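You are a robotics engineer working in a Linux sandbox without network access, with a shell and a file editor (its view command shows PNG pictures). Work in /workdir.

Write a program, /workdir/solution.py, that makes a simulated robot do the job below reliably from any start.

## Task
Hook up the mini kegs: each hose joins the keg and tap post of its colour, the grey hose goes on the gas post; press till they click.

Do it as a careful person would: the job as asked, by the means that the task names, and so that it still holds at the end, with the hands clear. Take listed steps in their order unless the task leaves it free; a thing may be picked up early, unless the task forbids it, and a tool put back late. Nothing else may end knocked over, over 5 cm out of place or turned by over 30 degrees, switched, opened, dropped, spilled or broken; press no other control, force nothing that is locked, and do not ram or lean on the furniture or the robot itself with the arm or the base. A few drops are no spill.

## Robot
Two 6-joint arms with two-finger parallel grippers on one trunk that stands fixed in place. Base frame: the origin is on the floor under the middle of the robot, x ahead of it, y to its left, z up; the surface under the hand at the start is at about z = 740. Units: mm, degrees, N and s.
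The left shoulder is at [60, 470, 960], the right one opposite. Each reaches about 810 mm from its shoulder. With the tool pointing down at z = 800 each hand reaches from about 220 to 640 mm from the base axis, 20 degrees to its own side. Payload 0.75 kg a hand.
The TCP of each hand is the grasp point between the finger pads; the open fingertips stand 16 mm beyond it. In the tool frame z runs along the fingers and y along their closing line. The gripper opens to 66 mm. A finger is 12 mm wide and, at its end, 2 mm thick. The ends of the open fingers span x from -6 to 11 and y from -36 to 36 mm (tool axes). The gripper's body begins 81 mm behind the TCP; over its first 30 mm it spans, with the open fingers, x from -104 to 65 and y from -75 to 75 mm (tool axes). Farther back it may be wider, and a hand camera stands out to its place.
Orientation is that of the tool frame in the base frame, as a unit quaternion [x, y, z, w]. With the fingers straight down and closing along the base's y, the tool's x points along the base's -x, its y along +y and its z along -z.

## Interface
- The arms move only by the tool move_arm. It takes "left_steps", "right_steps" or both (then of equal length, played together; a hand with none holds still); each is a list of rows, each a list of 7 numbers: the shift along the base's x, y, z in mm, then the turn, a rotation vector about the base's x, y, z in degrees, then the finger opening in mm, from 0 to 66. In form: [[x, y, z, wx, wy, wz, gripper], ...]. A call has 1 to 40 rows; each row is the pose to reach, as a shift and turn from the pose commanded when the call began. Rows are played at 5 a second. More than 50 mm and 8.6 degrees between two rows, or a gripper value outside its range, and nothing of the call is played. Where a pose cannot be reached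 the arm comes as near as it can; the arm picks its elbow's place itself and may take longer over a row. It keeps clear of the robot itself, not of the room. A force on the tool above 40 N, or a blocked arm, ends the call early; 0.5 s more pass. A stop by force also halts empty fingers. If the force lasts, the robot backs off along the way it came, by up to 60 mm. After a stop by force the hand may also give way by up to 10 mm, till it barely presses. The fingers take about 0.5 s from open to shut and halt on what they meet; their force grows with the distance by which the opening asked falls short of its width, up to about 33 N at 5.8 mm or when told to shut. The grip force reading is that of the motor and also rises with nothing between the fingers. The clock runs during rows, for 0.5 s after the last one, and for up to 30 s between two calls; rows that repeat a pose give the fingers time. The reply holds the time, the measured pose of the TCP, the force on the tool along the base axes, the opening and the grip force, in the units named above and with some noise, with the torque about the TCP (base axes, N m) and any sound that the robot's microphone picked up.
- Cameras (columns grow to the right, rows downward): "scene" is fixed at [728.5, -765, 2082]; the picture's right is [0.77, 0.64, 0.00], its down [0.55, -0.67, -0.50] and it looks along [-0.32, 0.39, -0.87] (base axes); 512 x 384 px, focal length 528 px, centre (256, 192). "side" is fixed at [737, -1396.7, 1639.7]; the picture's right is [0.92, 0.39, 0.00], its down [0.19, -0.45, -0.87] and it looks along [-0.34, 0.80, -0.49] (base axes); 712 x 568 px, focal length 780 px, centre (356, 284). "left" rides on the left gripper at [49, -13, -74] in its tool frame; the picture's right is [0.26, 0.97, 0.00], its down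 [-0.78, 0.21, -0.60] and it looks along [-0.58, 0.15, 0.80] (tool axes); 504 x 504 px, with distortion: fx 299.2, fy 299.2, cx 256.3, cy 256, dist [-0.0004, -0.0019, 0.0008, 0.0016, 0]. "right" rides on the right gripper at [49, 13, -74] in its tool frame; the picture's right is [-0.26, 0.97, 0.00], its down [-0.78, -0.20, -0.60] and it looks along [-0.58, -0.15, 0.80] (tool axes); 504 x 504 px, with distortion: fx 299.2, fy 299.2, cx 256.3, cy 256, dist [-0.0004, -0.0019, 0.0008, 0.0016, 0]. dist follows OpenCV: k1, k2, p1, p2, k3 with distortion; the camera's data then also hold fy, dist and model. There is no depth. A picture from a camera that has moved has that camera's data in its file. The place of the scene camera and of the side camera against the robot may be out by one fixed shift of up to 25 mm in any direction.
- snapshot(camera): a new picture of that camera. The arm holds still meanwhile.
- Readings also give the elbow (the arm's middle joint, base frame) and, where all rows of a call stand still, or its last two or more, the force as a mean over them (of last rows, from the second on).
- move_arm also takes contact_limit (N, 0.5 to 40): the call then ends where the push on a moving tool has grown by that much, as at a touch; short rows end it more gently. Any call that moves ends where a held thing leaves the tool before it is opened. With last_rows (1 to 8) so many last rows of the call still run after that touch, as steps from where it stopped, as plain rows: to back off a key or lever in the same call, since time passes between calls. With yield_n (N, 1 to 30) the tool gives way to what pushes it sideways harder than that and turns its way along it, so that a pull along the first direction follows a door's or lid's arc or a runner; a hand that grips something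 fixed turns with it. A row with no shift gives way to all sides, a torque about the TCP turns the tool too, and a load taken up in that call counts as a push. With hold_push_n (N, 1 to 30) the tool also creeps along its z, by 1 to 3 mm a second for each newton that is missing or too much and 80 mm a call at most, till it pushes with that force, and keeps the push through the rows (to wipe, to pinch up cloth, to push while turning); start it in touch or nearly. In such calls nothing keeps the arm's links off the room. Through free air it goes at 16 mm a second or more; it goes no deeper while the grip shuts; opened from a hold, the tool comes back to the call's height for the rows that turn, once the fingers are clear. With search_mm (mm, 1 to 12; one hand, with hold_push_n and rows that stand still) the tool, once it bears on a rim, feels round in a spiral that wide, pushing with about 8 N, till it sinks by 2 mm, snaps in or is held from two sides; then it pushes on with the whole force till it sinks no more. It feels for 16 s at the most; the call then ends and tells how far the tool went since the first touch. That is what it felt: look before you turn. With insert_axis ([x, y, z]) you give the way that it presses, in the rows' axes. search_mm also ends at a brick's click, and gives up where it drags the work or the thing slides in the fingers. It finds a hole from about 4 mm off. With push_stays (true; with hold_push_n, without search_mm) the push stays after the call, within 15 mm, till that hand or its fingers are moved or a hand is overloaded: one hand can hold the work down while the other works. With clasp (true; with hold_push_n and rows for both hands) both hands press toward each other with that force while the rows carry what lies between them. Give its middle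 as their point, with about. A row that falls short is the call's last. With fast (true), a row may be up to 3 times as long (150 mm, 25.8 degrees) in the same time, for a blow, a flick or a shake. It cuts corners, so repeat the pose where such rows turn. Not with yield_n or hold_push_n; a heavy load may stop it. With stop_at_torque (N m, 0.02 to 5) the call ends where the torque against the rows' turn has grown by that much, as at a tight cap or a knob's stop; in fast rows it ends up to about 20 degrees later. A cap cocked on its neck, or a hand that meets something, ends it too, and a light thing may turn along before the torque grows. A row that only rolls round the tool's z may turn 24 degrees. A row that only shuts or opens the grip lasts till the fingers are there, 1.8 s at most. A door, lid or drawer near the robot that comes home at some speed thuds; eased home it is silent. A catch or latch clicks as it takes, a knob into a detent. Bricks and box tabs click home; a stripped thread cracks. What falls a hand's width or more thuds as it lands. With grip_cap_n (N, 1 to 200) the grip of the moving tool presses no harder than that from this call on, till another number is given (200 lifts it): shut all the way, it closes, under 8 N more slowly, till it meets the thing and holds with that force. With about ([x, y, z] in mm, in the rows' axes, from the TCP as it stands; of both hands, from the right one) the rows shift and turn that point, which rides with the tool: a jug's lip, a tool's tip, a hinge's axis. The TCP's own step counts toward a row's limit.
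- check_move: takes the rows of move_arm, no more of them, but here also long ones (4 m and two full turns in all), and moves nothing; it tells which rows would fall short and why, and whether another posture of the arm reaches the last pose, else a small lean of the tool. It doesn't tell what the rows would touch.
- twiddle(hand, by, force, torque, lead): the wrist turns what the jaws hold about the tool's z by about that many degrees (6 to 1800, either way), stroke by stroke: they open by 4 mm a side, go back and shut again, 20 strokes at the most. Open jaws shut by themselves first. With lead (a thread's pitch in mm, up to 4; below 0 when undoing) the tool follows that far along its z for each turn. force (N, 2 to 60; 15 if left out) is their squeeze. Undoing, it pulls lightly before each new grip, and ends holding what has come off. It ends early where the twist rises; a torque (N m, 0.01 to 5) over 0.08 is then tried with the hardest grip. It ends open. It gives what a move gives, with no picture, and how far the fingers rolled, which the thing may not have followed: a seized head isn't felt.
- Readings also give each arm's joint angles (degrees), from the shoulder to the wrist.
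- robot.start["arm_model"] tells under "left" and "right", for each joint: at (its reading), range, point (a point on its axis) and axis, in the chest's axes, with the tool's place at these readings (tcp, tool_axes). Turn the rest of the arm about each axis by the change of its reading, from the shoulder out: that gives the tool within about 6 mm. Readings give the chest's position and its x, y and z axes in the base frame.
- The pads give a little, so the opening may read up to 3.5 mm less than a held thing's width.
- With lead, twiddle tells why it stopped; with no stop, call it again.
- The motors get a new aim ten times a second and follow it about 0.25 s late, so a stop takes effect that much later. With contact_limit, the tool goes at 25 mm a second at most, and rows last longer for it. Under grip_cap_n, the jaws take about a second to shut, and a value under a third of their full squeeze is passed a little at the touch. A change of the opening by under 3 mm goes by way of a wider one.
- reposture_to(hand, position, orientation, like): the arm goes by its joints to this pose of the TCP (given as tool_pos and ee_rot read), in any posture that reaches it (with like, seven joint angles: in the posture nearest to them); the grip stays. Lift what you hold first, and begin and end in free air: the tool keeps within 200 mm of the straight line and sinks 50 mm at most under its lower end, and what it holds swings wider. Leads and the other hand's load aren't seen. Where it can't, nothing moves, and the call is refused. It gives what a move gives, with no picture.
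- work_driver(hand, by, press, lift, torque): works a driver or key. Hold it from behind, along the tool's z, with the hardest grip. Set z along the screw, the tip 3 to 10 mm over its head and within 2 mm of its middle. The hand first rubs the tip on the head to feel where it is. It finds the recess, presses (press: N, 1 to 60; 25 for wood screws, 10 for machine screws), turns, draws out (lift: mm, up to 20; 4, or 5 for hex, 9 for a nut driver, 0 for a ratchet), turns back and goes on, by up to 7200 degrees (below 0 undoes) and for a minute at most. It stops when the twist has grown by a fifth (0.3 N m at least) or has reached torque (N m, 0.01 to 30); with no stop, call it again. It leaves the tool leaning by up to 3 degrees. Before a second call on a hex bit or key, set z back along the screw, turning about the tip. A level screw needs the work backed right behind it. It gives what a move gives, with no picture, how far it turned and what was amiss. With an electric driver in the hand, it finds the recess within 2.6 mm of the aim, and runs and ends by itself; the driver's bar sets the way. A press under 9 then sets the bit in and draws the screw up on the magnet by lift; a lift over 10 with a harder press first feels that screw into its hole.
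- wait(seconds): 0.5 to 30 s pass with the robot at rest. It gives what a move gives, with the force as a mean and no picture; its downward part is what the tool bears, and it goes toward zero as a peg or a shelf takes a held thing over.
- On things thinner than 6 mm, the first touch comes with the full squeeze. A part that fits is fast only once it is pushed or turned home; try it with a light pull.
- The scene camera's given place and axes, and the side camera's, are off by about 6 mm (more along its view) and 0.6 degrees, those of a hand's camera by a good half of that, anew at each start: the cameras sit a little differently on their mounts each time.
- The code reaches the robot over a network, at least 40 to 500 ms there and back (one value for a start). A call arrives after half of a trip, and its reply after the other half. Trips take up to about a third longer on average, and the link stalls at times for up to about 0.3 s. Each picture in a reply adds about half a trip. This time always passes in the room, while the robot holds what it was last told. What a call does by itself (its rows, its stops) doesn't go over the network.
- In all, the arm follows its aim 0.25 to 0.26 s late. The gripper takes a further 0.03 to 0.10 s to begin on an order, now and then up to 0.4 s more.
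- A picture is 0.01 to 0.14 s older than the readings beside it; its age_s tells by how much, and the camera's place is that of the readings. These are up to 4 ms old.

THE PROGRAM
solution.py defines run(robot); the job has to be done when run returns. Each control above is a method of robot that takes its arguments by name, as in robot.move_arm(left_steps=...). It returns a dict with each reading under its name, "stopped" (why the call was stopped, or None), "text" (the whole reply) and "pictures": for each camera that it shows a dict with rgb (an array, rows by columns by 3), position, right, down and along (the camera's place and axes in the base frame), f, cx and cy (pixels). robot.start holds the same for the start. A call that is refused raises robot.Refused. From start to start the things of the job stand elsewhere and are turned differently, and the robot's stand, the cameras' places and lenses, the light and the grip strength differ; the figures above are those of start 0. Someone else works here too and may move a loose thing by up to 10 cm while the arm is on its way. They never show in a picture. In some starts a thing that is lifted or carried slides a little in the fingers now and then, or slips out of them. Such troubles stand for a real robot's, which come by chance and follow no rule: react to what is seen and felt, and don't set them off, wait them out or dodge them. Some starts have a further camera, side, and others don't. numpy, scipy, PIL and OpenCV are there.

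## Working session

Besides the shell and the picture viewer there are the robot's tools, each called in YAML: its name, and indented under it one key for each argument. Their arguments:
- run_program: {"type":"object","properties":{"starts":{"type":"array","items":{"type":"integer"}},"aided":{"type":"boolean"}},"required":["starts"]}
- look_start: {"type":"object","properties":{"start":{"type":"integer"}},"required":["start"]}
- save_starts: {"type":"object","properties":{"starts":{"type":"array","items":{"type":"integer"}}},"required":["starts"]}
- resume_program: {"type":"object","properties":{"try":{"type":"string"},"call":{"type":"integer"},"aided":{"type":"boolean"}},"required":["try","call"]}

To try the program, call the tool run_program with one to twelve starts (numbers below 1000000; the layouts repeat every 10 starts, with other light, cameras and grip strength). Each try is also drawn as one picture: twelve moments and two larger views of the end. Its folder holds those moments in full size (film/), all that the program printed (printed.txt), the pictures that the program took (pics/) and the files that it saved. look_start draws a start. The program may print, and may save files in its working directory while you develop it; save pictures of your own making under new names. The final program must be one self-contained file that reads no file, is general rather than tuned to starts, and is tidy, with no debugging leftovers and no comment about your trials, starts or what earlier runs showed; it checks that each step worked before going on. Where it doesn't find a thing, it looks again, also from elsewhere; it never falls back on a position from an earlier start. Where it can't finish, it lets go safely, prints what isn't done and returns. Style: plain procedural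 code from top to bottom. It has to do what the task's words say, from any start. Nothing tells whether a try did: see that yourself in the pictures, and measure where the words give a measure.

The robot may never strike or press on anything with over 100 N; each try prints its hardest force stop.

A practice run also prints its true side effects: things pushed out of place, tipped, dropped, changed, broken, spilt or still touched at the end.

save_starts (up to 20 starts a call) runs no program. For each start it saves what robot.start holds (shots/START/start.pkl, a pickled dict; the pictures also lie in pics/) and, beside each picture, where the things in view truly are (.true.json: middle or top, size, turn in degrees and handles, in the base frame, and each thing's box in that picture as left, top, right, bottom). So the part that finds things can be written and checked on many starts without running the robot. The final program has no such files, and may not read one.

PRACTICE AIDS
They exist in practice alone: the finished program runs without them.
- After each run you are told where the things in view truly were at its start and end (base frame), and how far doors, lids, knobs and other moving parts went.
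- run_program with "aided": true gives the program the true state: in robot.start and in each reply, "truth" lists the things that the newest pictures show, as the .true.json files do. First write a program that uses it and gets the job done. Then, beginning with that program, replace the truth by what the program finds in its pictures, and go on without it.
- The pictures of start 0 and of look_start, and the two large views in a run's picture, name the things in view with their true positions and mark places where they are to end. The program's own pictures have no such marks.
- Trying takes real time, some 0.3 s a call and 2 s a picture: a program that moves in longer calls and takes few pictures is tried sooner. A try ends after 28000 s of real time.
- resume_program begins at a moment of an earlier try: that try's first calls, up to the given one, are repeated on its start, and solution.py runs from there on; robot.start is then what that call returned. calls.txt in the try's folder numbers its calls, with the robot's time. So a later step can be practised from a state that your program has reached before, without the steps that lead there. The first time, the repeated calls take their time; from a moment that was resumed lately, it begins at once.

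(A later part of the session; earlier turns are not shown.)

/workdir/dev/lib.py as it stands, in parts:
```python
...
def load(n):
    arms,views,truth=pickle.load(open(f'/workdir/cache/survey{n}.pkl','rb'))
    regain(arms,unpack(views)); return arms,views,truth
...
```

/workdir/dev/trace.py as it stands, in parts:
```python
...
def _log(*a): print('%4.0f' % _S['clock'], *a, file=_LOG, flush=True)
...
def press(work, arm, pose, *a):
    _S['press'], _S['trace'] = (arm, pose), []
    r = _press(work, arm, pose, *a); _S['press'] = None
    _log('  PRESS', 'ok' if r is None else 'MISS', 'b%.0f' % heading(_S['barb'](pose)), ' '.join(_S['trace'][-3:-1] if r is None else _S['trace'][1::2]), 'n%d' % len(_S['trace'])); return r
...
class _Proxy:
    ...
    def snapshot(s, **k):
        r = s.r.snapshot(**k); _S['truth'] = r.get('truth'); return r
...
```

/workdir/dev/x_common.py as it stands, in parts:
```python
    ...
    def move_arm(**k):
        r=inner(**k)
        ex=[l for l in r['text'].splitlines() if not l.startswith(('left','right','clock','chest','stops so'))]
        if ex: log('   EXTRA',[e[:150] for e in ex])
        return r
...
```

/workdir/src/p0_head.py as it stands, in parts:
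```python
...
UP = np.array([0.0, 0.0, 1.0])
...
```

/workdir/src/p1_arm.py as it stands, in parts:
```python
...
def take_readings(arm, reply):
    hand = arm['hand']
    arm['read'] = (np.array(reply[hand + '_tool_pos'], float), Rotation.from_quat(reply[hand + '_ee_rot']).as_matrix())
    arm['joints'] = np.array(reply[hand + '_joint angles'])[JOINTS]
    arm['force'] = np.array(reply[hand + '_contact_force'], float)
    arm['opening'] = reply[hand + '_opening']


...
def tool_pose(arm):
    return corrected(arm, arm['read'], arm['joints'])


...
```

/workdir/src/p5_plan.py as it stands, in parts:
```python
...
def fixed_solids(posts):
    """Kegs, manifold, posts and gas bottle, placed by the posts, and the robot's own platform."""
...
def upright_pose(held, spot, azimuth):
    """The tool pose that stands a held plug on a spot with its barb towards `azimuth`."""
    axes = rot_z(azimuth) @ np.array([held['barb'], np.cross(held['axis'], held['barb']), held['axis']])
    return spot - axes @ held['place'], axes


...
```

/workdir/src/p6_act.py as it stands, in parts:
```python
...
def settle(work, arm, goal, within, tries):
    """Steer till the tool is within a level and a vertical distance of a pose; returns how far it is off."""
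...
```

```bash
cd /workdir && cat src/p1_arm.py && cat dev/trace.py && sed -n 1,12p runs/025_start131/calls.txt
```

```text
# ---------------------------------------------------------------- the arms

JOINTS = [0, 1, 3, 4, 5, 6]
# How far each joint's command runs ahead before friction lets the joint follow.
SLACK = np.array([0.12, 0.7, 0.22, 0.2, 0.15, 0.1])
STIFFNESS = np.array([5.0, 5.0, 5.5, 1.5, 1.5, 1.5])  # N m per degree


def make_arm(start, hand):
    """Link lengths, camera mount and running state of one arm."""
    model = start['arm_model'][hand]
    points, joints = np.array(model['point']), np.array(model['at'])[JOINTS]
    sign = np.sign(model['axis'][0][2])
    upper = points[3] - points[1]
    arm = dict(hand=hand, sign=sign, shoulder=points[1] + start['chest position'],
               upper=np.linalg.norm(upper), fore=np.linalg.norm(points[5] - points[3]),
               tool=np.linalg.norm(model['tcp'] - points[5]),
               crank=np.degrees(np.arctan2(upper @ towards(sign * joints[0]), upper[2])) - joints[1],
               limits=np.array(model['range'])[JOINTS], error=np.zeros(12), slack=np.zeros(6), gain=np.ones(3),
               grip=66.0, clicked=False)
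    take_readings(arm, start)
    arm['command'] = arm['read']
    picture, axes = start['pictures'][hand], np.array(model['tool_axes']).T
    arm['mount'] = (axes.T @ (picture['position'] - arm['read'][0]), square(axes.T @ picture_axes(picture)))
    return arm


def square(matrix):
    u, _, v = np.linalg.svd(matrix)
    return u @ v


def picture_axes(picture):
    return square(np.array([picture['right'], picture['down'], picture['along']]).T)


def take_readings(arm, reply):
    hand = arm['hand']
    arm['read'] = (np.array(reply[hand + '_tool_pos'], float), Rotation.from_quat(reply[hand + '_ee_rot']).as_matrix())
    arm['joints'] = np.array(reply[hand + '_joint angles'])[JOINTS]
    arm['force'] = np.array(reply[hand + '_contact_force'], float)
    arm['opening'] = reply[hand + '_opening']


def forward(arm, q):
    """Tool pose at the joint angles q."""
    sign = arm['sign']
    base = rot_z(sign * q[0])
    fore = base @ rot_y(q[1] + q[2])
    axes = fore @ rot_z(sign * q[3]) @ rot_y(q[4]) @ rot_z(sign * q[5])
    elbow = arm['shoulder'] + arm['upper'] * (base @ rot_y(q[1] + arm['crank']))[:, 2]
    return elbow + arm['fore'] * fore[:, 2] + arm['tool'] * axes[:, 2], axes


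def inverse(arm, pose):
    """Joint angles for a tool pose, with the elbow up and the wrist bent down; None where the arm is too short."""
    sign, upper, fore = arm['sign'], arm['upper'], arm['fore']
    wrist = pose[0] - arm['tool'] * pose[1][:, 2] - arm['shoulder']
    span = np.linalg.norm(wrist)
    if not 100 < span < upper + fore - 1:
        return None
    elbow = np.degrees(np.arccos((span ** 2 - upper ** 2 - fore ** 2) / (2 * upper * fore)))
    rise = np.degrees(np.arctan2(np.hypot(*wrist[:2]), wrist[2])
                      - np.arccos((span ** 2 + upper ** 2 - fore ** 2) / (2 * span * upper)))
    rest = (rot_z(heading(wrist)) @ rot_y(rise + elbow)).T @ pose[1]
    roll, pitch = heading(rest[:, 2]), np.degrees(np.arccos(np.clip(rest[2, 2], -1, 1)))
    spin = heading([-rest[2, 0], rest[2, 1]])
    return np.array([sign * heading(wrist), rise - arm['crank'], elbow + arm['crank'], sign * roll, pitch, sign * spin])


def corrected(arm, pose, q, error=None):
    """The true tool pose that belongs to a read pose taken at about the joint angles q."""
    error = arm['error'] if error is None else error
    (p0, r0), (p1, r1) = forward(arm, q), forward(arm, q + error[:6])
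    change = r1 @ r0.T
    return p1 + change @ (pose[0] - p0), change @ pose[1]


def tool_pose(arm):
    return corrected(arm, arm['read'], arm['joints'])


def joints_for(arm, pose):
    """Joint readings that bring the tool truly to a pose, or None if it is not well within reach."""
    q = inverse(arm, pose)
    if q is None:
        return None
    q = q - arm['error'][:6]
    inside = np.all(q > arm['limits'][:, 0] + 4) and np.all(q < arm['limits'][:, 1] - 4)
    return q if inside and q[2] > arm['crank'] + 16 and q[4] > 14 else None


def rows_through(arm, poses, grip):
    here = arm['command']
    return [[*map(float, p - here[0]), *map(float, turn_vector(r @ here[1].T)), float(grip)] for p, r in poses]


def play(robot, arms, paths):
    """Send the hands named in `paths` through their read poses, one row each; returns the last reply."""
    count = max(len(path) for path in paths.values())
    paths = {hand: path + path[-1:] * (count - len(path)) for hand, path in paths.items()}
    for first in range(0, count, 40):
        parts = {hand: path[first:first + 40] for hand, path in paths.items()}
        steps = {hand + '_steps': rows_through(arms[hand], part, arms[hand]['grip']) for hand, part in parts.items()}
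        reply = robot.move_arm(**steps)
        if 'out of reach' in reply['text']:
            reply = dict(reply, stopped='out of reach')
        for arm in arms.values():
            take_readings(arm, reply)
        for hand, part in parts.items():
            arm = arms[hand]
            last = [q for pose in [arm['command'], *part][-5:] if (q := inverse(arm, pose)) is not None]
            for change in np.diff(last, axis=0) if last else ():
                arm['slack'] = np.clip(arm['slack'] + change, -SLACK, SLACK)
            arm['command'] = arm['read'] if reply['stopped'] else part[-1]
            arm['clicked'] |= any(sound in str(reply.get('heard')) for sound in ('snap', 'click'))
        if reply['stopped']:
            break
    return reply


def straight(first, last, step=30.0):
    """Poses along a straight line, without the first."""
    shift, change = last[0] - first[0], turn_vector(last[1] @ first[1].T)
    count = int(max(1, np.ceil(np.linalg.norm(shift) / step), np.ceil(np.linalg.norm(change) / 8.2)))
    return [(first[0] + shift * k / count, turn(change * k / count) @ first[1]) for k in range(1, count + 1)]


def by_joints(arm, goals, step=35.0):
    """Read poses that take the arm through the joint angles in `goals`, each joint at an even pace."""
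    first = inverse(arm, arm['command'])
    first = arm['joints'] if first is None else first
    path = [arm['command']]
    for begin, goal in zip([first, *goals], goals):
        knots = path[-1:] + [forward(arm, q) for q in np.linspace(begin, goal, 61)[1:]]
        cost = np.cumsum([max(np.linalg.norm(b[0] - a[0]) / step, np.linalg.norm(turn_vector(b[1] @ a[1].T)) / 6.5)
                          for a, b in zip(knots, knots[1:])])
        count = int(np.ceil(cost[-1] + 1e-6))
        for k in range(1, count + 1):
            path += straight(path[-1], knots[1 + min(59, np.searchsorted(cost, cost[-1] * k / count))], 45.0)
        path += path[-1:]
    return path[1:]


def steer(robot, arms, arm, goal, step=10.0):
    """One move to a true pose near by, which allows for the arm's sag and for the slack in its joints."""
    wanted, now, aim = (inverse(arm, pose) for pose in (goal, arm['read'], arm['command']))
    if wanted is None:
        return None
    wanted = wanted - arm['error'][:6]
    now, aim = (arm['joints'] if q is None else q for q in (now, aim))
    change = wanted - now
    take_up = (np.sign(change) * SLACK - arm['slack']) * ramp(np.abs(change), 0.03, 0.15)
    return play(robot, arms, {arm['hand']: straight(arm['command'], forward(arm, aim + change + take_up), step)})


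def deflection(arm, point, force):
    """How far beyond their places the joints must be commanded to exert a force at a point of the tool."""
    place, axes = forward(arm, arm['joints'])
    local = axes.T @ (point - tool_pose(arm)[0])
    moved = [forward(arm, arm['joints'] + change) for change in np.eye(6) * np.degrees(1e-4)]
    levers = np.array([p + r @ local - place - axes @ local for p, r in moved]) * 10
    return levers @ force / STIFFNESS


# ---- development trace
import time as _time, pickle as _pickle
np.set_printoptions(precision=1, suppress=True, linewidth=220)
_LOG = open('dbg.txt', 'w'); _S = dict(clock=0, pic=0, t0=_time.time(), views=[])
def _log(*a): print('%4.0f' % _S['clock'], *a, file=_LOG, flush=True)
def _pl(p): return '%s%s t%.0f b%.0f m%.2f' % (p['colour'][0:3], np.round(middle(p)).astype(int), angle_between(p['axis'], UP), heading(p['barb']), p.get('merit', 0))
def _hd(h): return None if h is None else 'pad%s lean%.0f roll%.1f q%.2f' % (np.array([np.cross(h['axis'], PAD - h['place'])[1], h['place'][1], (PAD - h['place']) @ h['axis']]), np.degrees(np.arctan2(-h['axis'][0], -h['axis'][2])), np.degrees(h['axis'][1]), h.get('quality', 0))
def _wrap(name, after):
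    inner = globals()[name]
    def outer(*a, **k):
        t = _time.process_time(); r = inner(*a, **k); after(r, _time.process_time() - t, *a, **k); return r
    globals()[name] = outer
def _play(r, t, robot, arms, paths, **k):
    _S['clock'] = r['clock']
    if r['stopped'] or r.get('heard', 'snap') != 'snap': _log('    !', list(paths), str(r['stopped']).replace('the force on the tool passed its limit at', '').replace('stopped in ', '').replace('; the commanded pose is now the measured one', '').split('(the read')[0], r.get('heard'), *['%s %s' % (tool_pose(arms[h])[0], arms[h]['opening']) for h in paths])
    if r['stopped'] or 'thud' in str(r.get('heard')) or 'pop' in str(r.get('heard')):
        cv2.imwrite('stop%d.jpg' % _S['clock'], robot.snapshot(camera='scene')['pictures']['scene']['rgb'][..., ::-1]) if _S.get('scene', 1) else 0
    if _S.get('press'):
        a, p = _S['press']; _S['trace'].append('%s%.0f' % (tool_pose(a)[0] - p[0], a['force'][2]))
_wrap('play', _play)
def _look(r, t, robot, arm):
    _S['views'].append({k: v for k, v in r.items()}); r['n'] = _S['views'][-1]['n'] = _S['pic']; _S['pic'] += 1
    _S['views'][-1]['truth'] = _S.get('truth'); _S['views'][-1]['clock'] = _S['clock']
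    _S['views'][-1]['rgb'] = cv2.imencode('.jpg', r['rgb'], [1, 96])[1]
_wrap('look', _look)
def _ready(r, t, robot):
    _S['work'] = r
    if r:
        for v in _S['views']: place_view(r['arms'][v['hand']], v)
        _log('ready %.0fs' % t, {k[0][0] + k[1][0]: np.round(p).astype(int).tolist() for k, p in r['posts'].items()})
_wrap('get_ready', _ready)
_wrap('take_stock', lambda r, t, work, views, *a: _log(' stock %.1fs' % t, [v['n'] for v in views][-3:], '; '.join(_pl(p) for p in work['plugs'] if p['views'] and any(p['views'][0] is v for v in views)), '| all', len(work['plugs'])))
_wrap('trace_hoses', lambda r, t, work, views, plugs: _log('  hoses', *['%s n%d lead%.0f w%.0f c%d;' % (p['colour'][:3], len(p['hose']), p['lead'], bearings(p, p['hose'])[-1], len(p['cloud'])) for p in plugs]))
def _job(r, t, work):
    if r and r['plug']['fresh']: _log('JOB %.1fs' % t, r['kind'].upper(), *r['key'], r['arm']['hand'], r['grasp'], '%.1f' % r['cost'], _pl(r['plug']), r.get('change', ''))
_wrap('choose_job', lambda r, t, work: _job(r, t, work) if r or not work['plugs'] else _log('JOB None', [_pl(p) for p in work['plugs']]))
_wrap('plan_slide', _job)
_wrap('travel', lambda r, t, work, arm, goal, *a, **k: None if r else _log('  travel FAILED', goal[0], tool_pose(arm)[0]))
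_wrap('settle', lambda r, t, work, arm, goal, within, tries: _log('  settle off', goal[0] - tool_pose(arm)[0], within) if r > np.hypot(*within) + .5 else None)
_wrap('fit_plug', lambda r, t, views, c, place, axis, spread, *a: _log('  refit #%d' % views[0]['n'], r[0] - place, 'q%.2f' % r[2]) if spread[0] == 9 else None)
_wrap('set_grip', lambda r, t, work, arm, o: _log('  grip %.1f' % arm['opening']) if o == 0 else None)
_wrap('take', lambda r, t, *a: r or _log('  take FAILED'))
def _hand(r, t, view, held):
    _log('  hand #%d open%.1f' % (view['n'], view['opening']), _hd(r)); _S['views'][view['n']].update(prior=held, fit=r)
_wrap('fit_in_hand', _hand)
_wrap('fit_post', lambda r, t, views, c, place, *a: _log('  post', r[0] - place, 'q%.2f' % r[1]) if a else None)
_wrap('leave', lambda r, t, work, arm, *a: _log('  LEFT' if arm['grip'] else '  LOST', _pl(work['plugs'][-1])))
_wrap('search', lambda r, t, *a: _log('SEARCHED'))
_wrap('plug_on', lambda r, t, views, c, post: _log(' on', c, post.astype(int), [v['n'] for v in views], r and '%s t%.0f m%.2f' % (r['place'] - post, angle_between(r['axis'], UP), r['merit'])))
_wrap('press_again', lambda r, t, work, key, plug: _log(' AGAIN', key, key in work['seated'], [a['clicked'] for a in work['arms'].values()]))
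_press = press
def press(work, arm, pose, *a):
    _S['press'], _S['trace'] = (arm, pose), []
    r = _press(work, arm, pose, *a); _S['press'] = None
    _log('  PRESS', 'ok' if r is None else 'MISS', 'b%.0f' % heading(_S['barb'](pose)), ' '.join(_S['trace'][-3:-1] if r is None else _S['trace'][1::2]), 'n%d' % len(_S['trace'])); return r
_wrap('upright_pose', lambda r, t, held, *a: _S.update(barb=lambda pose: pose[1] @ held['barb']))
class _Proxy:
    def __init__(s, r): s.r = r
    def __getattr__(s, n): return getattr(s.r, n)
    def snapshot(s, **k):
        r = s.r.snapshot(**k); _S['truth'] = r.get('truth'); return r
_run = run
def run(robot):
    try: _run(_Proxy(robot))
    finally:
        w = _S.get('work') or {}
        _log('END real %.0fs pics %d seated %d' % (_time.time() - _S['t0'], _S['pic'], len(w.get('seated', []))))
        _pickle.dump((w.get('arms'), w.get('posts'), _S['views']), open('views.pkl', 'wb'))
1 3.3 s move_arm
2 3.5 s snapshot
3 3.7 s snapshot
4 7.3 s move_arm
5 7.5 s snapshot
6 7.7 s snapshot
7 11.1 s move_arm
8 11.3 s snapshot
9 11.6 s snapshot
10 16.6 s move_arm
11 16.7 s snapshot
12 17.0 s snapshot
```

```bash
cd /workdir && awk '$1>=255 && $1<=470' runs/025_start131/dbg.txt | cut -c1-260; awk '$1>=660 && $1<=700' runs/025_start131/dbg.txt | cut -c1-260; grep " on " runs/025_start131/dbg.txt | head -8
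```

```text
 256   refit #47 [-0.5  0.1  0.8] q0.72
 262   grip 22.7
 263   hand #48 open22.7 pad[ 0.5  0.3 26.2] lean15 roll-0.5 q0.87
 268   hand #49 open22.7 pad[ 0.7  0.3 26.2] lean15 roll-0.8 q0.89
 268   post [-0.5  0.2  0.2] q0.50
 285   PRESS MISS b-165 [-0.3  1.2 11. ]6 [0.1 1.  5.1]10 [-2.6  0.5 -1.5]14 [-2.9  0.5 -4.6]23 [-3.4  0.3 -4.8]0 n10
 288     ! ['right'] row 4 (right hand):  40 N  None [ 520.7 -189.1  866.6] 22.7
 288   settle off [ 8.4  1.1 33.6] (5, 12)
 290   hand #50 open22.0 pad[-2.   0.5 28.9] lean10 roll1.1 q0.83
 290   post [-1.1  0.2  0.6] q0.76
 310   grip 23.4
 317   PRESS ok b-165 [3.2 1.8 2.2]24 [ -3.5   0.2 -11.2]17 n20
 332  stock 1.3s [51, 52, 53] red[ 355 -150  761] t0 b94 m0.58; yel[ 303 -329  763] t1 b140 m0.58 | all 5
 332   hoses red n41 lead-2 w-6 c43;
 332 JOB 1.9s SEAT tap red right (27, 15, 180, 0) 0.4 red[ 355 -150  761] t0 b94 m0.58 
 339   refit #54 [-0.1  0.1  0.7] q0.87
 344   grip 23.2
 346   hand #55 open23.2 pad[-0.8 -0.1 26.4] lean15 roll-0.0 q1.00
 351   hand #56 open23.2 pad[-0.6 -0.2 26.6] lean15 roll-0.0 q0.97
 351   post [-0.6  0.6  0.2] q0.68
 366   PRESS MISS b179 [ 1.1  0.6 12.9]3 [ 1.8 -0.3  5.1]6 [-0.9 -0.4  1.1]14 [-2.7 -0.2 -3.9]23 [-3.1 -0.5 -5.1]-5 n10
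 369   hand #57 open23.0 pad[-3.1  0.3 27.9] lean7 roll0.1 q0.92
 369   post [-0.3  0.6  0.1] q0.51
 383   PRESS ok b180 [-7.   0.4 -9. ]20 [ -7.1   0.1 -10.4]26 n10
 405  stock 0.7s [58, 59, 60] red[422 330 763] t1 b145 m0.58 | all 4
 405   hoses red n41 lead42 w121 c210;
 427  stock 1.4s [61, 62, 63] yel[ 303 -329  762] t0 b140 m0.60; gre[ 324 -431  763] t2 b-33 m0.41 | all 4
 427   hoses yel n41 lead-15 w-38 c87;
 427 JOB 2.1s SEAT tap yellow right (26, 0, 180, 0) 0.3 yel[ 303 -329  762] t0 b140 m0.60 
 442   refit #64 [-0.2  0.4 -0.4] q0.91
 449   grip 22.9
 451   hand #65 open22.9 pad[-0.8 -0.2 26.6] lean-1 roll-0.2 q1.00
 454   hand #66 open22.9 pad[-0.7 -0.1 26.4] lean-0 roll-0.4 q0.94
 454   post [-0.9 -0.   0.2] q0.75
 468   PRESS ok b-165 [-1.6 -0.2 -6.1]26 [-1.3 -0.2 -8.1]27 n10
 662   grip 22.7
 663   hand #85 open22.7 pad[-0.8 -0.2 25.6] lean15 roll0.3 q0.59
 669   hand #86 open22.7 pad[-0.7 -0.  25.8] lean15 roll0.4 q0.97
 669   post [-0.9  0.1  0.6] q1.00
 682   PRESS MISS b-165 [ 0.5  0.5 10.8]6 [0.6 0.2 3.9]9 [-1.3 -0.6  1.2]15 [-3.3 -0.9 -4. ]22 [-3.7 -1.1 -4. ]-2 n10
 685   hand #87 open22.2 pad[-3.6 -2.6 22.9] lean16 roll4.7 q0.70
 685   post [-0.7  0.1  0.3] q0.76
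 693   PRESS MISS b-165 [ 5.3  2.2 17.5]11 [ 3.1 -3.2  0.9]19 n5
 696   LOST gre[ 528 -326  762] t0 b-165 m0.00
 785  on grey [ 528 -328  823] [111, 112, 113] None
 785  on yellow [ 528 -258  822] [111, 112, 113] [ 0.8  0.1 -0.1] t1 m0.48
 807  on blue [ 528 -188  823] [114, 115, 116] [ 0.9  0.2 -1.6] t2 m0.60
 807  on red [ 527 -118  823] [114, 115, 116] [ 0.8 -0.8 -0.8] t2 m0.47
 823  on red [526  11 919] [117, 118] [-0.3  0.7  0.9] t2 m0.40
 834  on yellow [526 141 919] [119, 120] [-0.2  0.3 -0.5] t2 m0.41
 843  on blue [526 272 919] [121, 122, 123] [-0.3  1.  -1.1] t1 m0.50
 921  on grey [ 528 -328  823] [144, 145, 146] None
```

```bash
cd /workdir && awk '$2>=266 && $2<=292' runs/025_start131/calls.txt | tr '\n' ';'; echo; awk '$2>=380 && $2<=402' runs/025_start136/calls.txt | tr '\n' ';'; echo; for r in runs/024_start120 runs/025*; do sed -n 2,3p $r/calls.txt | tr '\n' ';'; echo; done; cat xbuild.sh; cat dev/xh.py | head -50
```

```text
118 267.6 s move_arm;119 267.7 s snapshot;120 269.3 s move_arm;121 270.1 s move_arm;122 271.0 s move_arm;123 271.9 s move_arm;124 272.8 s move_arm;125 274.4 s move_arm;126 275.9 s move_arm;127 277.1 s move_arm;128 278.0 s move_arm;129 278.9 s move_arm;130 280.0 s move_arm;131 281.0 s move_arm;132 281.9 s move_arm;133 282.8 s move_arm;134 284.8 s move_arm;135 286.5 s move_arm;136 288.1 s move_arm;137 288.3 s snapshot;138 289.9 s move_arm;139 290.1 s snapshot;140 291.6 s move_arm;
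169 381.0 s move_arm;170 381.4 s snapshot;171 383.0 s move_arm;172 384.2 s move_arm;173 385.9 s move_arm;174 387.6 s move_arm;175 388.9 s move_arm;176 389.9 s move_arm;177 391.0 s move_arm;178 392.1 s move_arm;179 393.2 s move_arm;180 394.5 s move_arm;181 395.6 s move_arm;182 397.7 s move_arm;183 399.6 s move_arm;184 400.1 s snapshot;185 401.6 s move_arm;186 402.0 s snapshot;
2 3.7 s snapshot;3 4.1 s snapshot;
2 3.5 s snapshot;3 3.7 s snapshot;
2 3.5 s snapshot;3 3.7 s snapshot;
2 3.5 s snapshot;3 3.8 s snapshot;
2 3.4 s snapshot;3 3.6 s snapshot;
2 3.9 s snapshot;3 4.5 s snapshot;
2 3.8 s snapshot;3 4.3 s snapshot;
#!/bin/bash
cd /workdir; cat src/p*.py dev/trace.py dev/xh.py dev/$1.py > solution.py; python -m py_compile solution.py

# ---- experiment helpers
def _strip(p): return {k: v for k, v in p.items() if k != 'views'}
def save_state(name, work, **extra):
    w = dict(work, robot=None, plugs=[_strip(p) for p in work['plugs']], seated={k: _strip(p) for k, p in work['seated'].items()})
    _pickle.dump((w, extra), open(f'/workdir/cache/{name}.pkl', 'wb'))
def load_state(name, robot):
    w, extra = _pickle.load(open(f'/workdir/cache/{name}.pkl', 'rb')); w['robot'] = robot; _S['work'] = w
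    for a in w['arms'].values(): take_readings(a, robot.start)
    return w, extra
def plug_of(work, colour, sign): return max([p for p in work['plugs'] if p['colour'] == colour], key=lambda p: sign * p['place'][1])
def _run(robot): experiment(robot)
```

```bash
cd /workdir && cat > solution.py <<'EOF'
def show(r, tag):
    t = [(x['name'], [round(c, 1) for c in x['centre']], x.get('tilt')) for x in r.get('truth') or [] if 'plug' in x['name']]
    print(tag, r.get('heard'), t)
def run(robot):
    print(robot.start['text'][-900:])
    show(robot.snapshot(camera='right'), 'R')
    show(robot.snapshot(camera='left'), 'L')
    r = robot.wait(seconds=1)
    print(r['text'][:300], r.get('heard'))
EOF
```

```text
(no output)
```

resume_program:
  try: "025_start131"
  call: 134
  aided: true

```text
start 131: the program ran to its end; ended at 285 s after 3 calls; force stops 0; side effects: keg hose blue b is still touched; picture: runs/026_start131/film.png
truly, at the start (base frame, mm): yellow hose middle [257.0, -33.0, 752.0]; yellow hose plug middle [304.0, 233.0, 762.0], turned -93.0 degrees; yellow hose plug middle [305.0, -327.0, 762.0], turned -129.0 degrees; red hose middle [385.0, 161.0, 750.0]; red hose plug middle [430.0, 357.0, 762.0], turned 163.0 degrees; red hose plug middle [362.0, -146.0, 762.0], turned -177.0 degrees; blue hose middle [394.0, 91.0, 755.0]; blue hose plug middle [354.0, 342.0, 762.0], turned 149.0 degrees; blue hose plug middle [445.0, -201.0, 762.0], turned -114.0 degrees; grey gas hose middle [477.0, -469.0, 800.0]; grey hose plug middle [332.0, -435.0, 762.0], turned 59.0 degrees
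truly, at the end (base frame, mm): yellow hose middle [257.0, -33.0, 752.0]; yellow hose plug middle [304.0, 233.0, 762.0], turned -93.0 degrees; yellow hose plug middle [305.0, -327.0, 762.0], turned -129.0 degrees; red hose middle [385.0, 161.0, 750.0]; red hose plug middle [430.0, 357.0, 762.0], turned 163.0 degrees; red hose plug middle [362.0, -146.0, 762.0], turned -177.0 degrees; blue hose middle [458.0, 50.0, 857.0]; blue hose plug middle [534.0, 266.0, 941.0], turned -15.0 degrees; blue hose plug middle [530.0, -192.0, 845.0], turned -69.0 degrees; grey gas hose middle [477.0, -469.0, 800.0]; grey hose plug middle [332.0, -435.0, 762.0], turned 59.0 degrees
clock: 283.1
left_tool_pos: [325.9, 434.9, 1024.7]
left_ee_rot: [0.019, 0.999, -0.029, 0.016]
left_contact_force: [0.7, 0.2, -0.4]
left_torque: [0.03, -0.01, 0.03]
left_opening: 45.2
left_grip_force: 0.1
left_joint angles: [5.1, -18.1, 0.0, 115.7, 3.2, 80.4, 2.5]
left_elbow: [23.9, 471.9, 1264.3]
right_tool_pos: [531.6, -188.4, 853.8]
right_ee_rot: [-0.105, 0.986, 0.022, 0.128]
right_contact_force: [7.6, 4.4, 1.1]
right_torque: [-0.01, 0.16, 0.0]
right_opening: 23.4
right_grip_force: 22.7
right_joint angles: [32.4, 36.1, 0.0, 77.6, -5.3, 52.1, 23.0]
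right_elbow: [249.4, -349.3, 1166.0]
right joints allow a turn about the tool's z of: [150.0, -190.0]
chest position: [0.0, 0.0, 959.9]
chest axes: [[1.0, 0.0, 0.0001], [0.0, 1.0, 0.0], [-0.0001, 0.0, 1.0]]
R None [('yellow hose plug', [304.0, 233.0, 762.0], 0), ('yellow hose plug', [305.0, -327.0, 762.0], 0), ('red hose plug', [430.0, 357.0, 762.0], 0), ('red hose plug', [362.0, -146.0, 762.0], 0), ('blue hose plug', [534.0, 266.0, 941.0], 1), ('blue hose plug', [530.0, -192.0, 845.0], 1), ('grey hose plug', [332.0, -435.0, 762.0], 0)]
L None [('yellow hose plug', [304.0, 233.0, 762.0], 0), ('yellow hose plug', [305.0, -327.0, 762.0], 0), ('red hose plug', [430.0, 357.0, 762.0], 0), ('red hose plug', [362.0, -146.0, 762.0], 0), ('blue hose plug', [534.0, 266.0, 941.0], 1), ('blue hose plug', [530.0, -192.0, 845.0], 1), ('grey hose plug', [332.0, -435.0, 762.0], 0)]
clock: 285.3
left_tool_pos: [325.9, 434.9, 1024.7]
left_ee_rot: [0.019, 0.999, -0.029, 0.016]
left_contact_force: [1.7, -0.7, -0.4]
left_mean force: [0.95, 0.02, 0.01]
left_torque: [0.0, 0.02, -0.03]
left_opening: 45.2
left_grip_force: 0.1
left_joint angles: [5.1, -18.1, 0.0, 115.7, 3.2, 80.4, 2.5]
 None
```

```bash
cd /workdir && cat > solution.py <<'EOF'
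import numpy as np
def z(r):
    return [([round(c, 1) for c in x['centre']], x.get('tilt')) for x in r.get('truth') or [] if 'blue hose plug' in x['name'] and x['centre'][1] < 0]
def say(tag, r):
    print(tag, r['clock'], r.get('heard'), [l for l in r['text'].split('\n') if 'heard' in l or 'sound' in l or 'stopped' in l], r['right_tool_pos'], r['right_contact_force'], r['right_grip_force'], z(r))
def run(robot):
    say('start', robot.start)
    for k in range(9):
        say('down', robot.move_arm(right_steps=[[0.7, 0, -4, 0, 0, 0, 0]]))
        r = robot.snapshot(camera='right'); print('   snap', r.get('heard'), z(r), [k for k in r if k != 'pictures'] if k == 0 else '')
EOF
```

```text
(no output)
```

resume_program:
  try: "025_start131"
  call: 127
  aided: true

```text
start 131: the program ran to its end; ended at 286 s after 18 calls; force stops 1, the hardest at 40 N; side effects: keg hose blue b is still touched; picture: runs/027_start131/film.png
truly, at the start (base frame, mm): yellow hose middle [257.0, -33.0, 752.0]; yellow hose plug middle [304.0, 233.0, 762.0], turned -93.0 degrees; yellow hose plug middle [305.0, -327.0, 762.0], turned -129.0 degrees; red hose middle [385.0, 161.0, 750.0]; red hose plug middle [430.0, 357.0, 762.0], turned 163.0 degrees; red hose plug middle [362.0, -146.0, 762.0], turned -177.0 degrees; blue hose middle [394.0, 91.0, 755.0]; blue hose plug middle [354.0, 342.0, 762.0], turned 149.0 degrees; blue hose plug middle [445.0, -201.0, 762.0], turned -114.0 degrees; grey gas hose middle [477.0, -469.0, 800.0]; grey hose plug middle [332.0, -435.0, 762.0], turned 59.0 degrees
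truly, at the end (base frame, mm): yellow hose middle [257.0, -33.0, 752.0]; yellow hose plug middle [304.0, 233.0, 762.0], turned -93.0 degrees; yellow hose plug middle [305.0, -327.0, 762.0], turned -129.0 degrees; red hose middle [385.0, 161.0, 750.0]; red hose plug middle [430.0, 357.0, 762.0], turned 163.0 degrees; red hose plug middle [362.0, -146.0, 762.0], turned -177.0 degrees; blue hose middle [458.0, 52.0, 861.0]; blue hose plug middle [534.0, 266.0, 941.0], turned -15.0 degrees; blue hose plug middle [532.0, -191.0, 848.0], turned -72.0 degrees; grey gas hose middle [477.0, -469.0, 800.0]; grey hose plug middle [332.0, -435.0, 762.0], turned 59.0 degrees
start 275.5 None [] [536.1, -187.3, 865.5] [0.7, 0.4, 12.7] 22.7 [([531.0, -191.0, 850.0], 3)]
down 276.3 None [] [536.5, -187.3, 865.2] [-3.5, -2.2, 16.3] 23.1 [([532.0, -191.0, 850.0], 3)]
   snap None [([532.0, -191.0, 850.0], 3)] ['stopped', 'text', 'taken', 'truth']
down 277.4 None [] [537.7, -187.1, 861.9] [-5.3, -3.0, 13.5] 23.5 [([532.0, -191.0, 850.0], 4)]
   snap None [([532.0, -191.0, 850.0], 4)] 
down 278.6 None [] [538.5, -186.8, 858.6] [-8.6, -4.8, 16.3] 22.6 [([532.0, -191.0, 850.0], 4)]
   snap None [([532.0, -191.0, 850.0], 4)] 
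down 279.7 None [] [538.8, -186.7, 858.2] [-12.1, -6.8, 20.6] 23.0 [([532.0, -191.0, 849.0], 4)]
   snap None [([532.0, -191.0, 849.0], 4)] 
down 280.8 None [] [539.5, -186.6, 857.8] [-14.7, -8.4, 23.7] 23.1 [([532.0, -191.0, 849.0], 4)]
   snap None [([532.0, -191.0, 849.0], 4)] 
down 281.9 None [] [540.5, -186.3, 857.4] [-16.8, -9.6, 25.2] 23.3 [([532.0, -191.0, 849.0], 4)]
   snap None [([532.0, -191.0, 849.0], 4)] 
down 283.4 None ['stopped in row 1 (right hand): the force on the tool passed its limit at 40 N (the readings are from after the stop); the commanded pose is now the measured one'] [541.0, -186.1, 857.6] [1.7, 1.8, 4.9] 23.5 [([532.0, -191.0, 849.0], 5)]
   snap None [([532.0, -191.0, 849.0], 4)] 
down 284.5 None [] [541.0, -186.1, 857.5] [-2.6, -1.0, 8.9] 23.1 [([532.0, -191.0, 848.0], 4)]
   snap None [([532.0, -191.0, 848.0], 4)] 
down 285.6 None [] [541.2, -186.1, 857.3] [-5.3, -2.7, 13.4] 23.1 [([532.0, -191.0, 848.0], 4)]
   snap None [([532.0, -191.0, 848.0], 4)]
```

```bash
cd /workdir && python - <<'EOF'
import re
s=open('dev/trace.py').read()
s=s.replace("""a, p = _S['press']; _S['trace'].append('%s%.0f' % (tool_pose(a)[0] - p[0], a['force'][2]))""",
"""a, p, post = _S['press']; near = [x for x in r.get('truth') or [] if 'plug' in x['name'] and np.linalg.norm(x['centre'] - post - 25 * UP) < 45]
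        _S['trace'].append('%.0f/%.0fN%s%s' % ((tool_pose(a)[0] - p[0])[2], a['force'][2], '<%.0f,t%.0f>' % (near[0]['centre'][2] - (941 if post[2] > 870 else 845), near[0]['tilt']) if near else '', '*' * (r.get('heard') == 'snap')))""")
s=s.replace("""_S['press'], _S['trace'] = (arm, pose), []""","""_S['press'], _S['trace'] = (arm, pose, a[0]), []""")
s=s.replace("""' '.join(_S['trace'][-3:-1] if r is None else _S['trace'][1::2])""","""' '.join(_S['trace'][-4:] if r is None else _S['trace'][1:]), (tool_pose(arm)[0] - pose[0])[:2]""")
s=s.replace("""r = s.r.snapshot(**k); _S['truth'] = r.get('truth'); return r""","""r = s.r.snapshot(**k); _S['truth'] = r.get('truth')
        if r.get('heard'): _log('    ! snapshot heard', r['heard'])
        return r""")
open('dev/trace.py','w').write(s)
s=open('dev/xh.py').read()
s=s.replace("def _run(robot): experiment(robot)","""def load_work(run, robot, grips):
    import glob
    arms, posts, V = _pickle.load(open(glob.glob(f'/workdir/runs/{run}*/views.pkl')[0], 'rb'))
    for a in arms.values():
        take_readings(a, robot.start); a['command'] = a['read']; a['grip'] = grips[a['hand']]; a['clicked'] = False
    w = dict(robot=robot, arms=arms, posts=posts, fixed=fixed_solids(posts), plugs=[], seated={}, failed=[], stood=[], slid=[], refused=[])
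    _S['work'] = w
    return w, V
def _run(robot): experiment(robot)""")
open('dev/xh.py','w').write(s)
EOF
cat > dev/x5.py <<'EOF'
def experiment(robot):
    work, V = load_work('025_start131', robot, dict(left=45., right=0.))
    arm, held = work['arms']['right'], V[49]['fit']
    post = work['posts']['tap', 'blue']
    pose = upright_pose(held, post + [-.5, .2, .2], -165)
    settle(work, arm, (pose[0] + 30 * UP, pose[1]), (1.0, 4), 5)
    press(work, arm, pose, post)
    _log(' '.join(_S['trace']))
    print(open('dbg.txt').read())
EOF
./xbuild.sh x5
```

```text
(no output)
```

resume_program:
  try: "025_start131"
  call: 119
  aided: true

```text
start 131: the program ran to its end; ended at 282 s after 16 calls; force stops 1, the hardest at 40 N; side effects: keg hose blue b is still touched; picture: runs/028_start131/film.png
truly, at the start (base frame, mm): yellow hose middle [257.0, -33.0, 752.0]; yellow hose plug middle [304.0, 233.0, 762.0], turned -93.0 degrees; yellow hose plug middle [305.0, -327.0, 762.0], turned -129.0 degrees; red hose middle [385.0, 161.0, 750.0]; red hose plug middle [430.0, 357.0, 762.0], turned 163.0 degrees; red hose plug middle [362.0, -146.0, 762.0], turned -177.0 degrees; blue hose middle [394.0, 91.0, 755.0]; blue hose plug middle [354.0, 342.0, 762.0], turned 149.0 degrees; blue hose plug middle [445.0, -201.0, 762.0], turned -114.0 degrees; grey gas hose middle [477.0, -469.0, 800.0]; grey hose plug middle [332.0, -435.0, 762.0], turned 59.0 degrees
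truly, at the end (base frame, mm): yellow hose middle [257.0, -33.0, 752.0]; yellow hose plug middle [304.0, 233.0, 762.0], turned -93.0 degrees; yellow hose plug middle [305.0, -327.0, 762.0], turned -129.0 degrees; red hose middle [385.0, 161.0, 750.0]; red hose plug middle [430.0, 357.0, 762.0], turned 163.0 degrees; red hose plug middle [362.0, -146.0, 762.0], turned -177.0 degrees; blue hose middle [458.0, 50.0, 856.0]; blue hose plug middle [534.0, 266.0, 941.0], turned -15.0 degrees; blue hose plug middle [530.0, -192.0, 845.0], turned -69.0 degrees; grey gas hose middle [477.0, -469.0, 800.0]; grey hose plug middle [332.0, -435.0, 762.0], turned 59.0 degrees
 281     ! ['right'] row 1 (right hand):  40 N  snap [ 523.8 -188.   853.6] 23.3
 282   PRESS ok b-165 2/22N<3,t3> 1/23N<1,t4> -7/3N<0,t3>* -7/-1N<0,t3> [-4.9 -0.3] n10
 282 23/3N<23,t2> 11/5N<11,t1> 5/10N<6,t2> 5/9N<5,t2> 5/13N<5,t1> 3/16N<3,t2> 2/22N<3,t3> 1/23N<1,t4> -7/3N<0,t3>* -7/-1N<0,t3>
```

```bash
cd /workdir && ls runs | tr '\n' ' '; echo; grep -h "PRESS" runs/021*/dbg.txt | wc -l; grep -h "PRESS ok" runs/021*/dbg.txt | wc -l;  grep -H -A2 "PRESS MISS" runs/021*/dbg.txt | cut -c14-230 | grep -E "PRESS|!" | head -50; grep -n "def press" -A32 src_v3/p6_act.py | head -60
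```

```text
002_start1 003_start17 003_start3 003_start5 004_start3 005_start5 006_start1 006_start5 007_start0 007_start1 007_start2 007_start3 007_start4 007_start5 007_start6 007_start7 007_start8 007_start9 009_start5 010_start5 011_start5 011_start8 012_start5 013_start5 014_start105 015_start105 016_start100 016_start101 016_start102 016_start103 016_start104 018_start100 019_start100 020_start110 021_start120 021_start121 021_start122 021_start123 021_start124 021_start125 021_start126 021_start127 021_start128 021_start129 023_start126 024_start120 025_start131 025_start132 025_start133 025_start134 025_start135 025_start136 026_start131 027_start131 028_start131 
169
0
223:def press(work, arm, pose, post):
224-    """Press a plug that hovers over its post down till it clicks; tells whether it then stands a light pull."""
225-    def push(force):
226-        goal = forward(arm, base + deflection(arm, post + 10 * UP, np.array(force, float)))
227-        return play(work['robot'], work['arms'], {arm['hand']: straight(arm['command'], goal, 9.0)})
228-
229-    arm['clicked'] = False
230-    steer(work['robot'], work['arms'], arm, (pose[0] + 11 * UP, pose[1]), 5.0)
231-    height = tool_pose(arm)[0][2] - pose[0][2]
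232-    base = inverse(arm, (arm['command'][0] - min(height, 16) * UP, arm['command'][1]))
233-    if base is None:
234-        return False
235-    for force in (0, 8, 15, 21, 27, 33, 39, 45):
236-        stopped = push((0, 0, -force))['stopped']
237-        height = tool_pose(arm)[0][2] - pose[0][2]
238-        jammed = height < -9 or (height > 16 and force > 10) or stopped or not holds(arm)
239-        if arm['clicked'] or jammed or np.linalg.norm(arm['force']) > 30:
240-            break
241-    for angle in range(0, 360, 90):
242-        if not arm['clicked'] and not jammed:
243-            jammed = push(5 * towards(angle) - force * UP)['stopped']
244-    push((0, 0, 0))
245-    height = tool_pose(arm)[0][2]
246-    push((0, 0, 12))
247-    fast = arm['clicked'] and tool_pose(arm)[0][2] - height < 4
248-    if fast:
249-        push((0, 0, 0))
250-    return fast
251-
252-
253-def connect(work, arm, held, key):
254-    """Carry a held plug to its post and press it home; returns the hold, and whether the plug is on."""
255-    post = work['posts'][key]
```

```bash
cd /workdir && grep -h "PRESS" runs/021*/dbg.txt | head -3 | cut -c1-250;  grep -h "PRESS" runs/021*/dbg.txt | awk '{print $3,$4}' | sort | uniq -c | sort -rn | head; grep -H "pop" runs/0*/dbg.txt | cut -c1-150 | head -30
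```

```text
 259   PRESS True [0.4 0.  4. ]16 [ 0.1  0.1 -0.1]15 n7
 315   PRESS True [0.7 0.6 1.9]15 [ 1.1  0.2 -2.2]21 n8
 375   PRESS False [-0.3  0.  12.9]3 [-0.6  0.2  4.6]16 [-1.   0.1  1.3]26 [-0.7  0.1  0.3]34 [-0.8  0.1 -0.1]35 [-1.   0.1 -0.9]31 n13
     68 False [
     24 True [
      8 False [-0.3
      7 False [-0.1
      6 False [-0.9
      5 False [-0.4
      4 True [1.5
      4 True [-1.2
      4 False [-0.5
      3 False [-1.1
runs/021_start121/dbg.txt: 364     ! ['left'] None pop [ 531.3    7.9 1009.3] 23.2
runs/021_start122/dbg.txt: 311     ! ['left'] None pop [ 532.4   58.7 1000.4] 23.0
runs/021_start123/dbg.txt: 873     ! ['right'] None pop [ 420.6 -364.1  975.2] 66.0
runs/023_start126/dbg.txt: 116     ! ['left'] None pop [ 530.7   76.8 1002.9] 22.8
runs/025_start136/dbg.txt: 400     ! ['left'] None pop [530.8 327.4 983.4] 22.9
```

```bash
cd /workdir && awk '$1>=205 && $1<=240' runs/025_start132/dbg.txt | cut -c1-200; awk '$1>=500 && $1<=1160' runs/025_start132/dbg.txt | grep -v "hoses\|stock" | cut -c1-200; grep ready runs/025_start132/dbg.txt
```

```text
 213  stock 1.3s [38, 39, 40] yel[ 306 -280  761] t1 b-3 m0.58; blu[ 465 -249  763] t1 b158 m0.54; gre[ 400 -281  762] t0 b-7 m0.41 | all 7
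 213   hoses gre n41 lead-20 w-46 c171;
 213 JOB 2.1s STAND tap grey right (26, 0, 0, 0) 4.0 gre[ 400 -281  762] t0 b-7 m0.41 
 226   refit #41 [-0.3 -0.2  0.6] q0.78
 232   settle off [-2.2  0.9 -1.1] (1.5, 1.2)
 234   grip 23.1
 235   LOST gre[ 396 -284  762] t0 b-7 m0.00
 509 JOB 3.1s STAND tap red left (27, 15, 180, 0) 3.7 red[354 179 761] t1 b-131 m0.55 
 526   refit #73 [ 0.1 -0.8  0.3] q0.60
 532   grip 22.9
 533   hand #74 open22.9 pad[ 0.1  0.  26.9] lean16 roll0.5 q0.86
 535   hand #75 open22.9 pad[ 0.4  0.1 26.6] lean16 roll0.6 q0.89
 542   LEFT red[397 172 762] t0 b-138 m0.00
 554 JOB 1.6s SEAT tap red left (25, 58, 180, 0) 2.8 red[397 172 762] t0 b-138 m0.51 
 560   refit #79 [-0.1  0.1 -0.2] q0.89
 567   grip 23.0
 568   hand #80 open23.0 pad[ 1.2  0.4 25.3] lean58 roll0.2 q0.98
 573   hand #81 open23.0 pad[ 1.   0.5 25.8] lean59 roll0.3 q0.70
 573   post [0. 0. 0.] q0.00
 579   PRESS MISS b165 [ 2.9 -0.8 17.9]3 n3
 582   hand #82 open23.0 pad[ 1.1  0.4 25.7] lean59 roll0.3 q0.70
 582   post [0. 0. 0.] q0.00
 587   PRESS MISS b164 [ 2.2 -0.6 17.6]3 n3
 591   hand #83 open23.0 pad[ 0.9  0.4 25.8] lean59 roll0.5 q0.68
 591   post [0. 0. 0.] q0.00
 611   grip 22.9
 617   PRESS MISS b164 [ 0.2  0.3 15.2]3 [ 2.3 -0.9  9.4]8 [1.1 0.3 5.4]6 [-0.2  1.8  4.8]12 [0.6 3.3 5.5]-3 [-0.5  2.3  6. ]5 [-1.3  3.4  5.6]9 [-2.   4.4  5.6]-1 n16
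 621   hand #84 open23.0 pad[-0.6  0.6 26.5] lean59 roll0.4 q0.70
 621   post [0. 0. 0.] q0.00
 641   grip 23.1
 650   PRESS MISS b164 [ 0.6 -0.6 11.5]5 [ 0.4 -0.9  7.1]6 [-0.3 -0.3  5.2]16 [-0.8  0.5  4.6]22 [-0.5  1.7  6.7]2 [-0.8  1.2  6.8]8 [-1.3  1.6  6.2]15 [-1.8  2.1  5.5]22 [-5.5  3.8 -2.1]0 n18
 656     ! ['left'] row 8 (left hand):  40 N  None [465.3 -79.8 970.7] 22.7
 658   travel FAILED [358.2 182.8 826.3] [485.1 -77.9 978. ]
 658   hand #85 open22.7 pad[-7.6  0.3 21.9] lean54 roll0.3 q0.90
 664   hand #86 open22.7 pad[-7.5  0.4 22.1] lean54 roll0.9 q1.00
 671   LEFT red[359 191 762] t1 b-106 m0.00
 701 JOB 4.5s SEAT keg yellow left (27, 15, 195, 12) 0.9 yel[304 282 763] t2 b-165 m0.60 
 718   refit #93 [-0.6 -0.6  0.1] q0.86
 725   grip 23.1
 726   hand #94 open23.1 pad[ 1.3 -0.2 27.7] lean14 roll1.4 q0.93
 731   hand #95 open23.1 pad[ 1.5 -0.4 28. ] lean14 roll1.9 q1.00
 731   post [ 0.2 -0.5  0.5] q0.59
 745   PRESS ok b150 [ 0.3 -0.5  3.2]14 [-0.7  0.2 -1.3]18 n8
 765 JOB 1.2s SEAT tap yellow right (26, 0, 0, 0) 0.1 yel[ 312 -268  762] t0 b8 m0.61 
 777   refit #99 [-0.9 -0.1 -0.1] q0.97
 782   grip 22.9
 784   hand #100 open22.9 pad[ 0.9 -0.3 26.1] lean-0 roll0.1 q1.00
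 789   hand #101 open22.9 pad[ 1.  -0.5 25.9] lean0 roll0.1 q0.90
 789   post [ 0.2 -1.5  0.5] q1.00
 803   PRESS ok b120 [0.6 1.1 2.5]18 [ 0.7  1.3 -2.1]19 n8
 824 JOB 0.3s SEAT tap red left (7, -70, 195, 0) 8.9 red[391 171 756] t86 b-122 m0.48 
 840   refit #105 [ 0.1  1.3 -0.5] q0.87
 847   grip 28.4
 848   hand #106 open28.4 pad[-6.5  0.1  7.6] lean-75 roll2.7 q0.91
 864   hand #107 open28.3 pad[-6.8  0.1  7.6] lean-76 roll2.7 q0.96
 871   LEFT red[389 102 755] t91 b127 m0.00
 882 JOB 0.3s SEAT tap red right (8, -55, 165, 0) 7.7 red[378  79 754] t96 b-135 m0.38 
 893   refit #111 [-2.1 -1.2 -1.9] q0.75
 901   grip 26.3
 902   hand #112 open25.9 None
 911   hand #113 open25.9 None
 919   hand #114 open25.9 pad[-13.2  -0.6   4.9] lean-80 roll-0.0 q0.37
 922   hand #115 open25.9 pad[-13.9  -0.2   5.6] lean-83 roll-4.7 q0.96
 928   LEFT red[366  -3 760] t93 b-79 m0.00
 935 JOB 0.3s SEAT tap red right (9, -45, 180, 0) 7.0 red[372  -8 752] t96 b146 m0.37 
 943   refit #118 [-1.8 -1.6 -0.9] q0.72
 952   grip 20.2
 955   take FAILED
 966 JOB 0.4s STAND tap red right (7, -90, 195, 0) 20.0 red[335 -31 769] t125 b-28 m0.27 
 976   refit #121 [-0.7 -0.6  0. ] q0.50
 983   grip 29.9
 984   hand #122 open29.9 None
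 988   hand #123 open29.9 pad[-1.8 -1.   9.3] lean-131 roll2.7 q0.57
 991   hand #124 open29.9 pad[-1.7 -1.2  9.6] lean-131 roll2.9 q0.66
1000   LEFT red[ 372 -166  757] t106 b75 m0.00
1010 JOB 0.3s SEAT tap red right (7, -70, 180, 0) 8.3 red[ 364 -144  753] t95 b-16 m0.64 
1018   refit #128 [-0.7 -0.7 -0.5] q0.88
1025   grip 29.2
1026   hand #129 open29.2 pad[-0.2 -0.2  6.2] lean-71 roll0.7 q0.94
1034   hand #130 open29.2 pad[-0.5 -0.4  6.3] lean-72 roll0.9 q0.92
1034   post [-1.6 -1.7 -0.2] q0.64
1054   grip 11.8
1055   PRESS MISS b107 [ 4.2 -1.5 15.1]10 [6.7 1.5 8.9]16 [6.5 1.3 8. ]15 [5.9 1.5 3.6]25 [7.  1.3 2. ]35 [ 8.7 -1.6  3.6]1 [9.5 1.6 4.6]-0 n14
1056     ! ['right'] row 4 (right hand):  42 N  None [527.5 -69.8 834.3] 11.8
1056   settle off [-9.4 -1.7 35.3] (5, 12)
1056   LOST red[537 -69 762] t0 b109 m0.00
1115 SEARCHED
1135 JOB 1.5s SEAT tap grey right (26, 0, 0, 0) 0.4 gre[ 403 -360  762] t0 b13 m0.41 
1147   refit #156 [-0.6  0.2  0.3] q0.79
1152   grip 22.8
1154   LOST gre[ 394 -363  762] t0 b11 m0.00
  41 ready 32s {'kr': [530, 60, 918], 'kb': [530, 320, 918], 'ky': [530, 190, 918], 'tr': [530, -70, 823], 'tb': [530, -139, 823], 'ty': [530, -209, 823], 'tg': [531, -279, 823]}
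```

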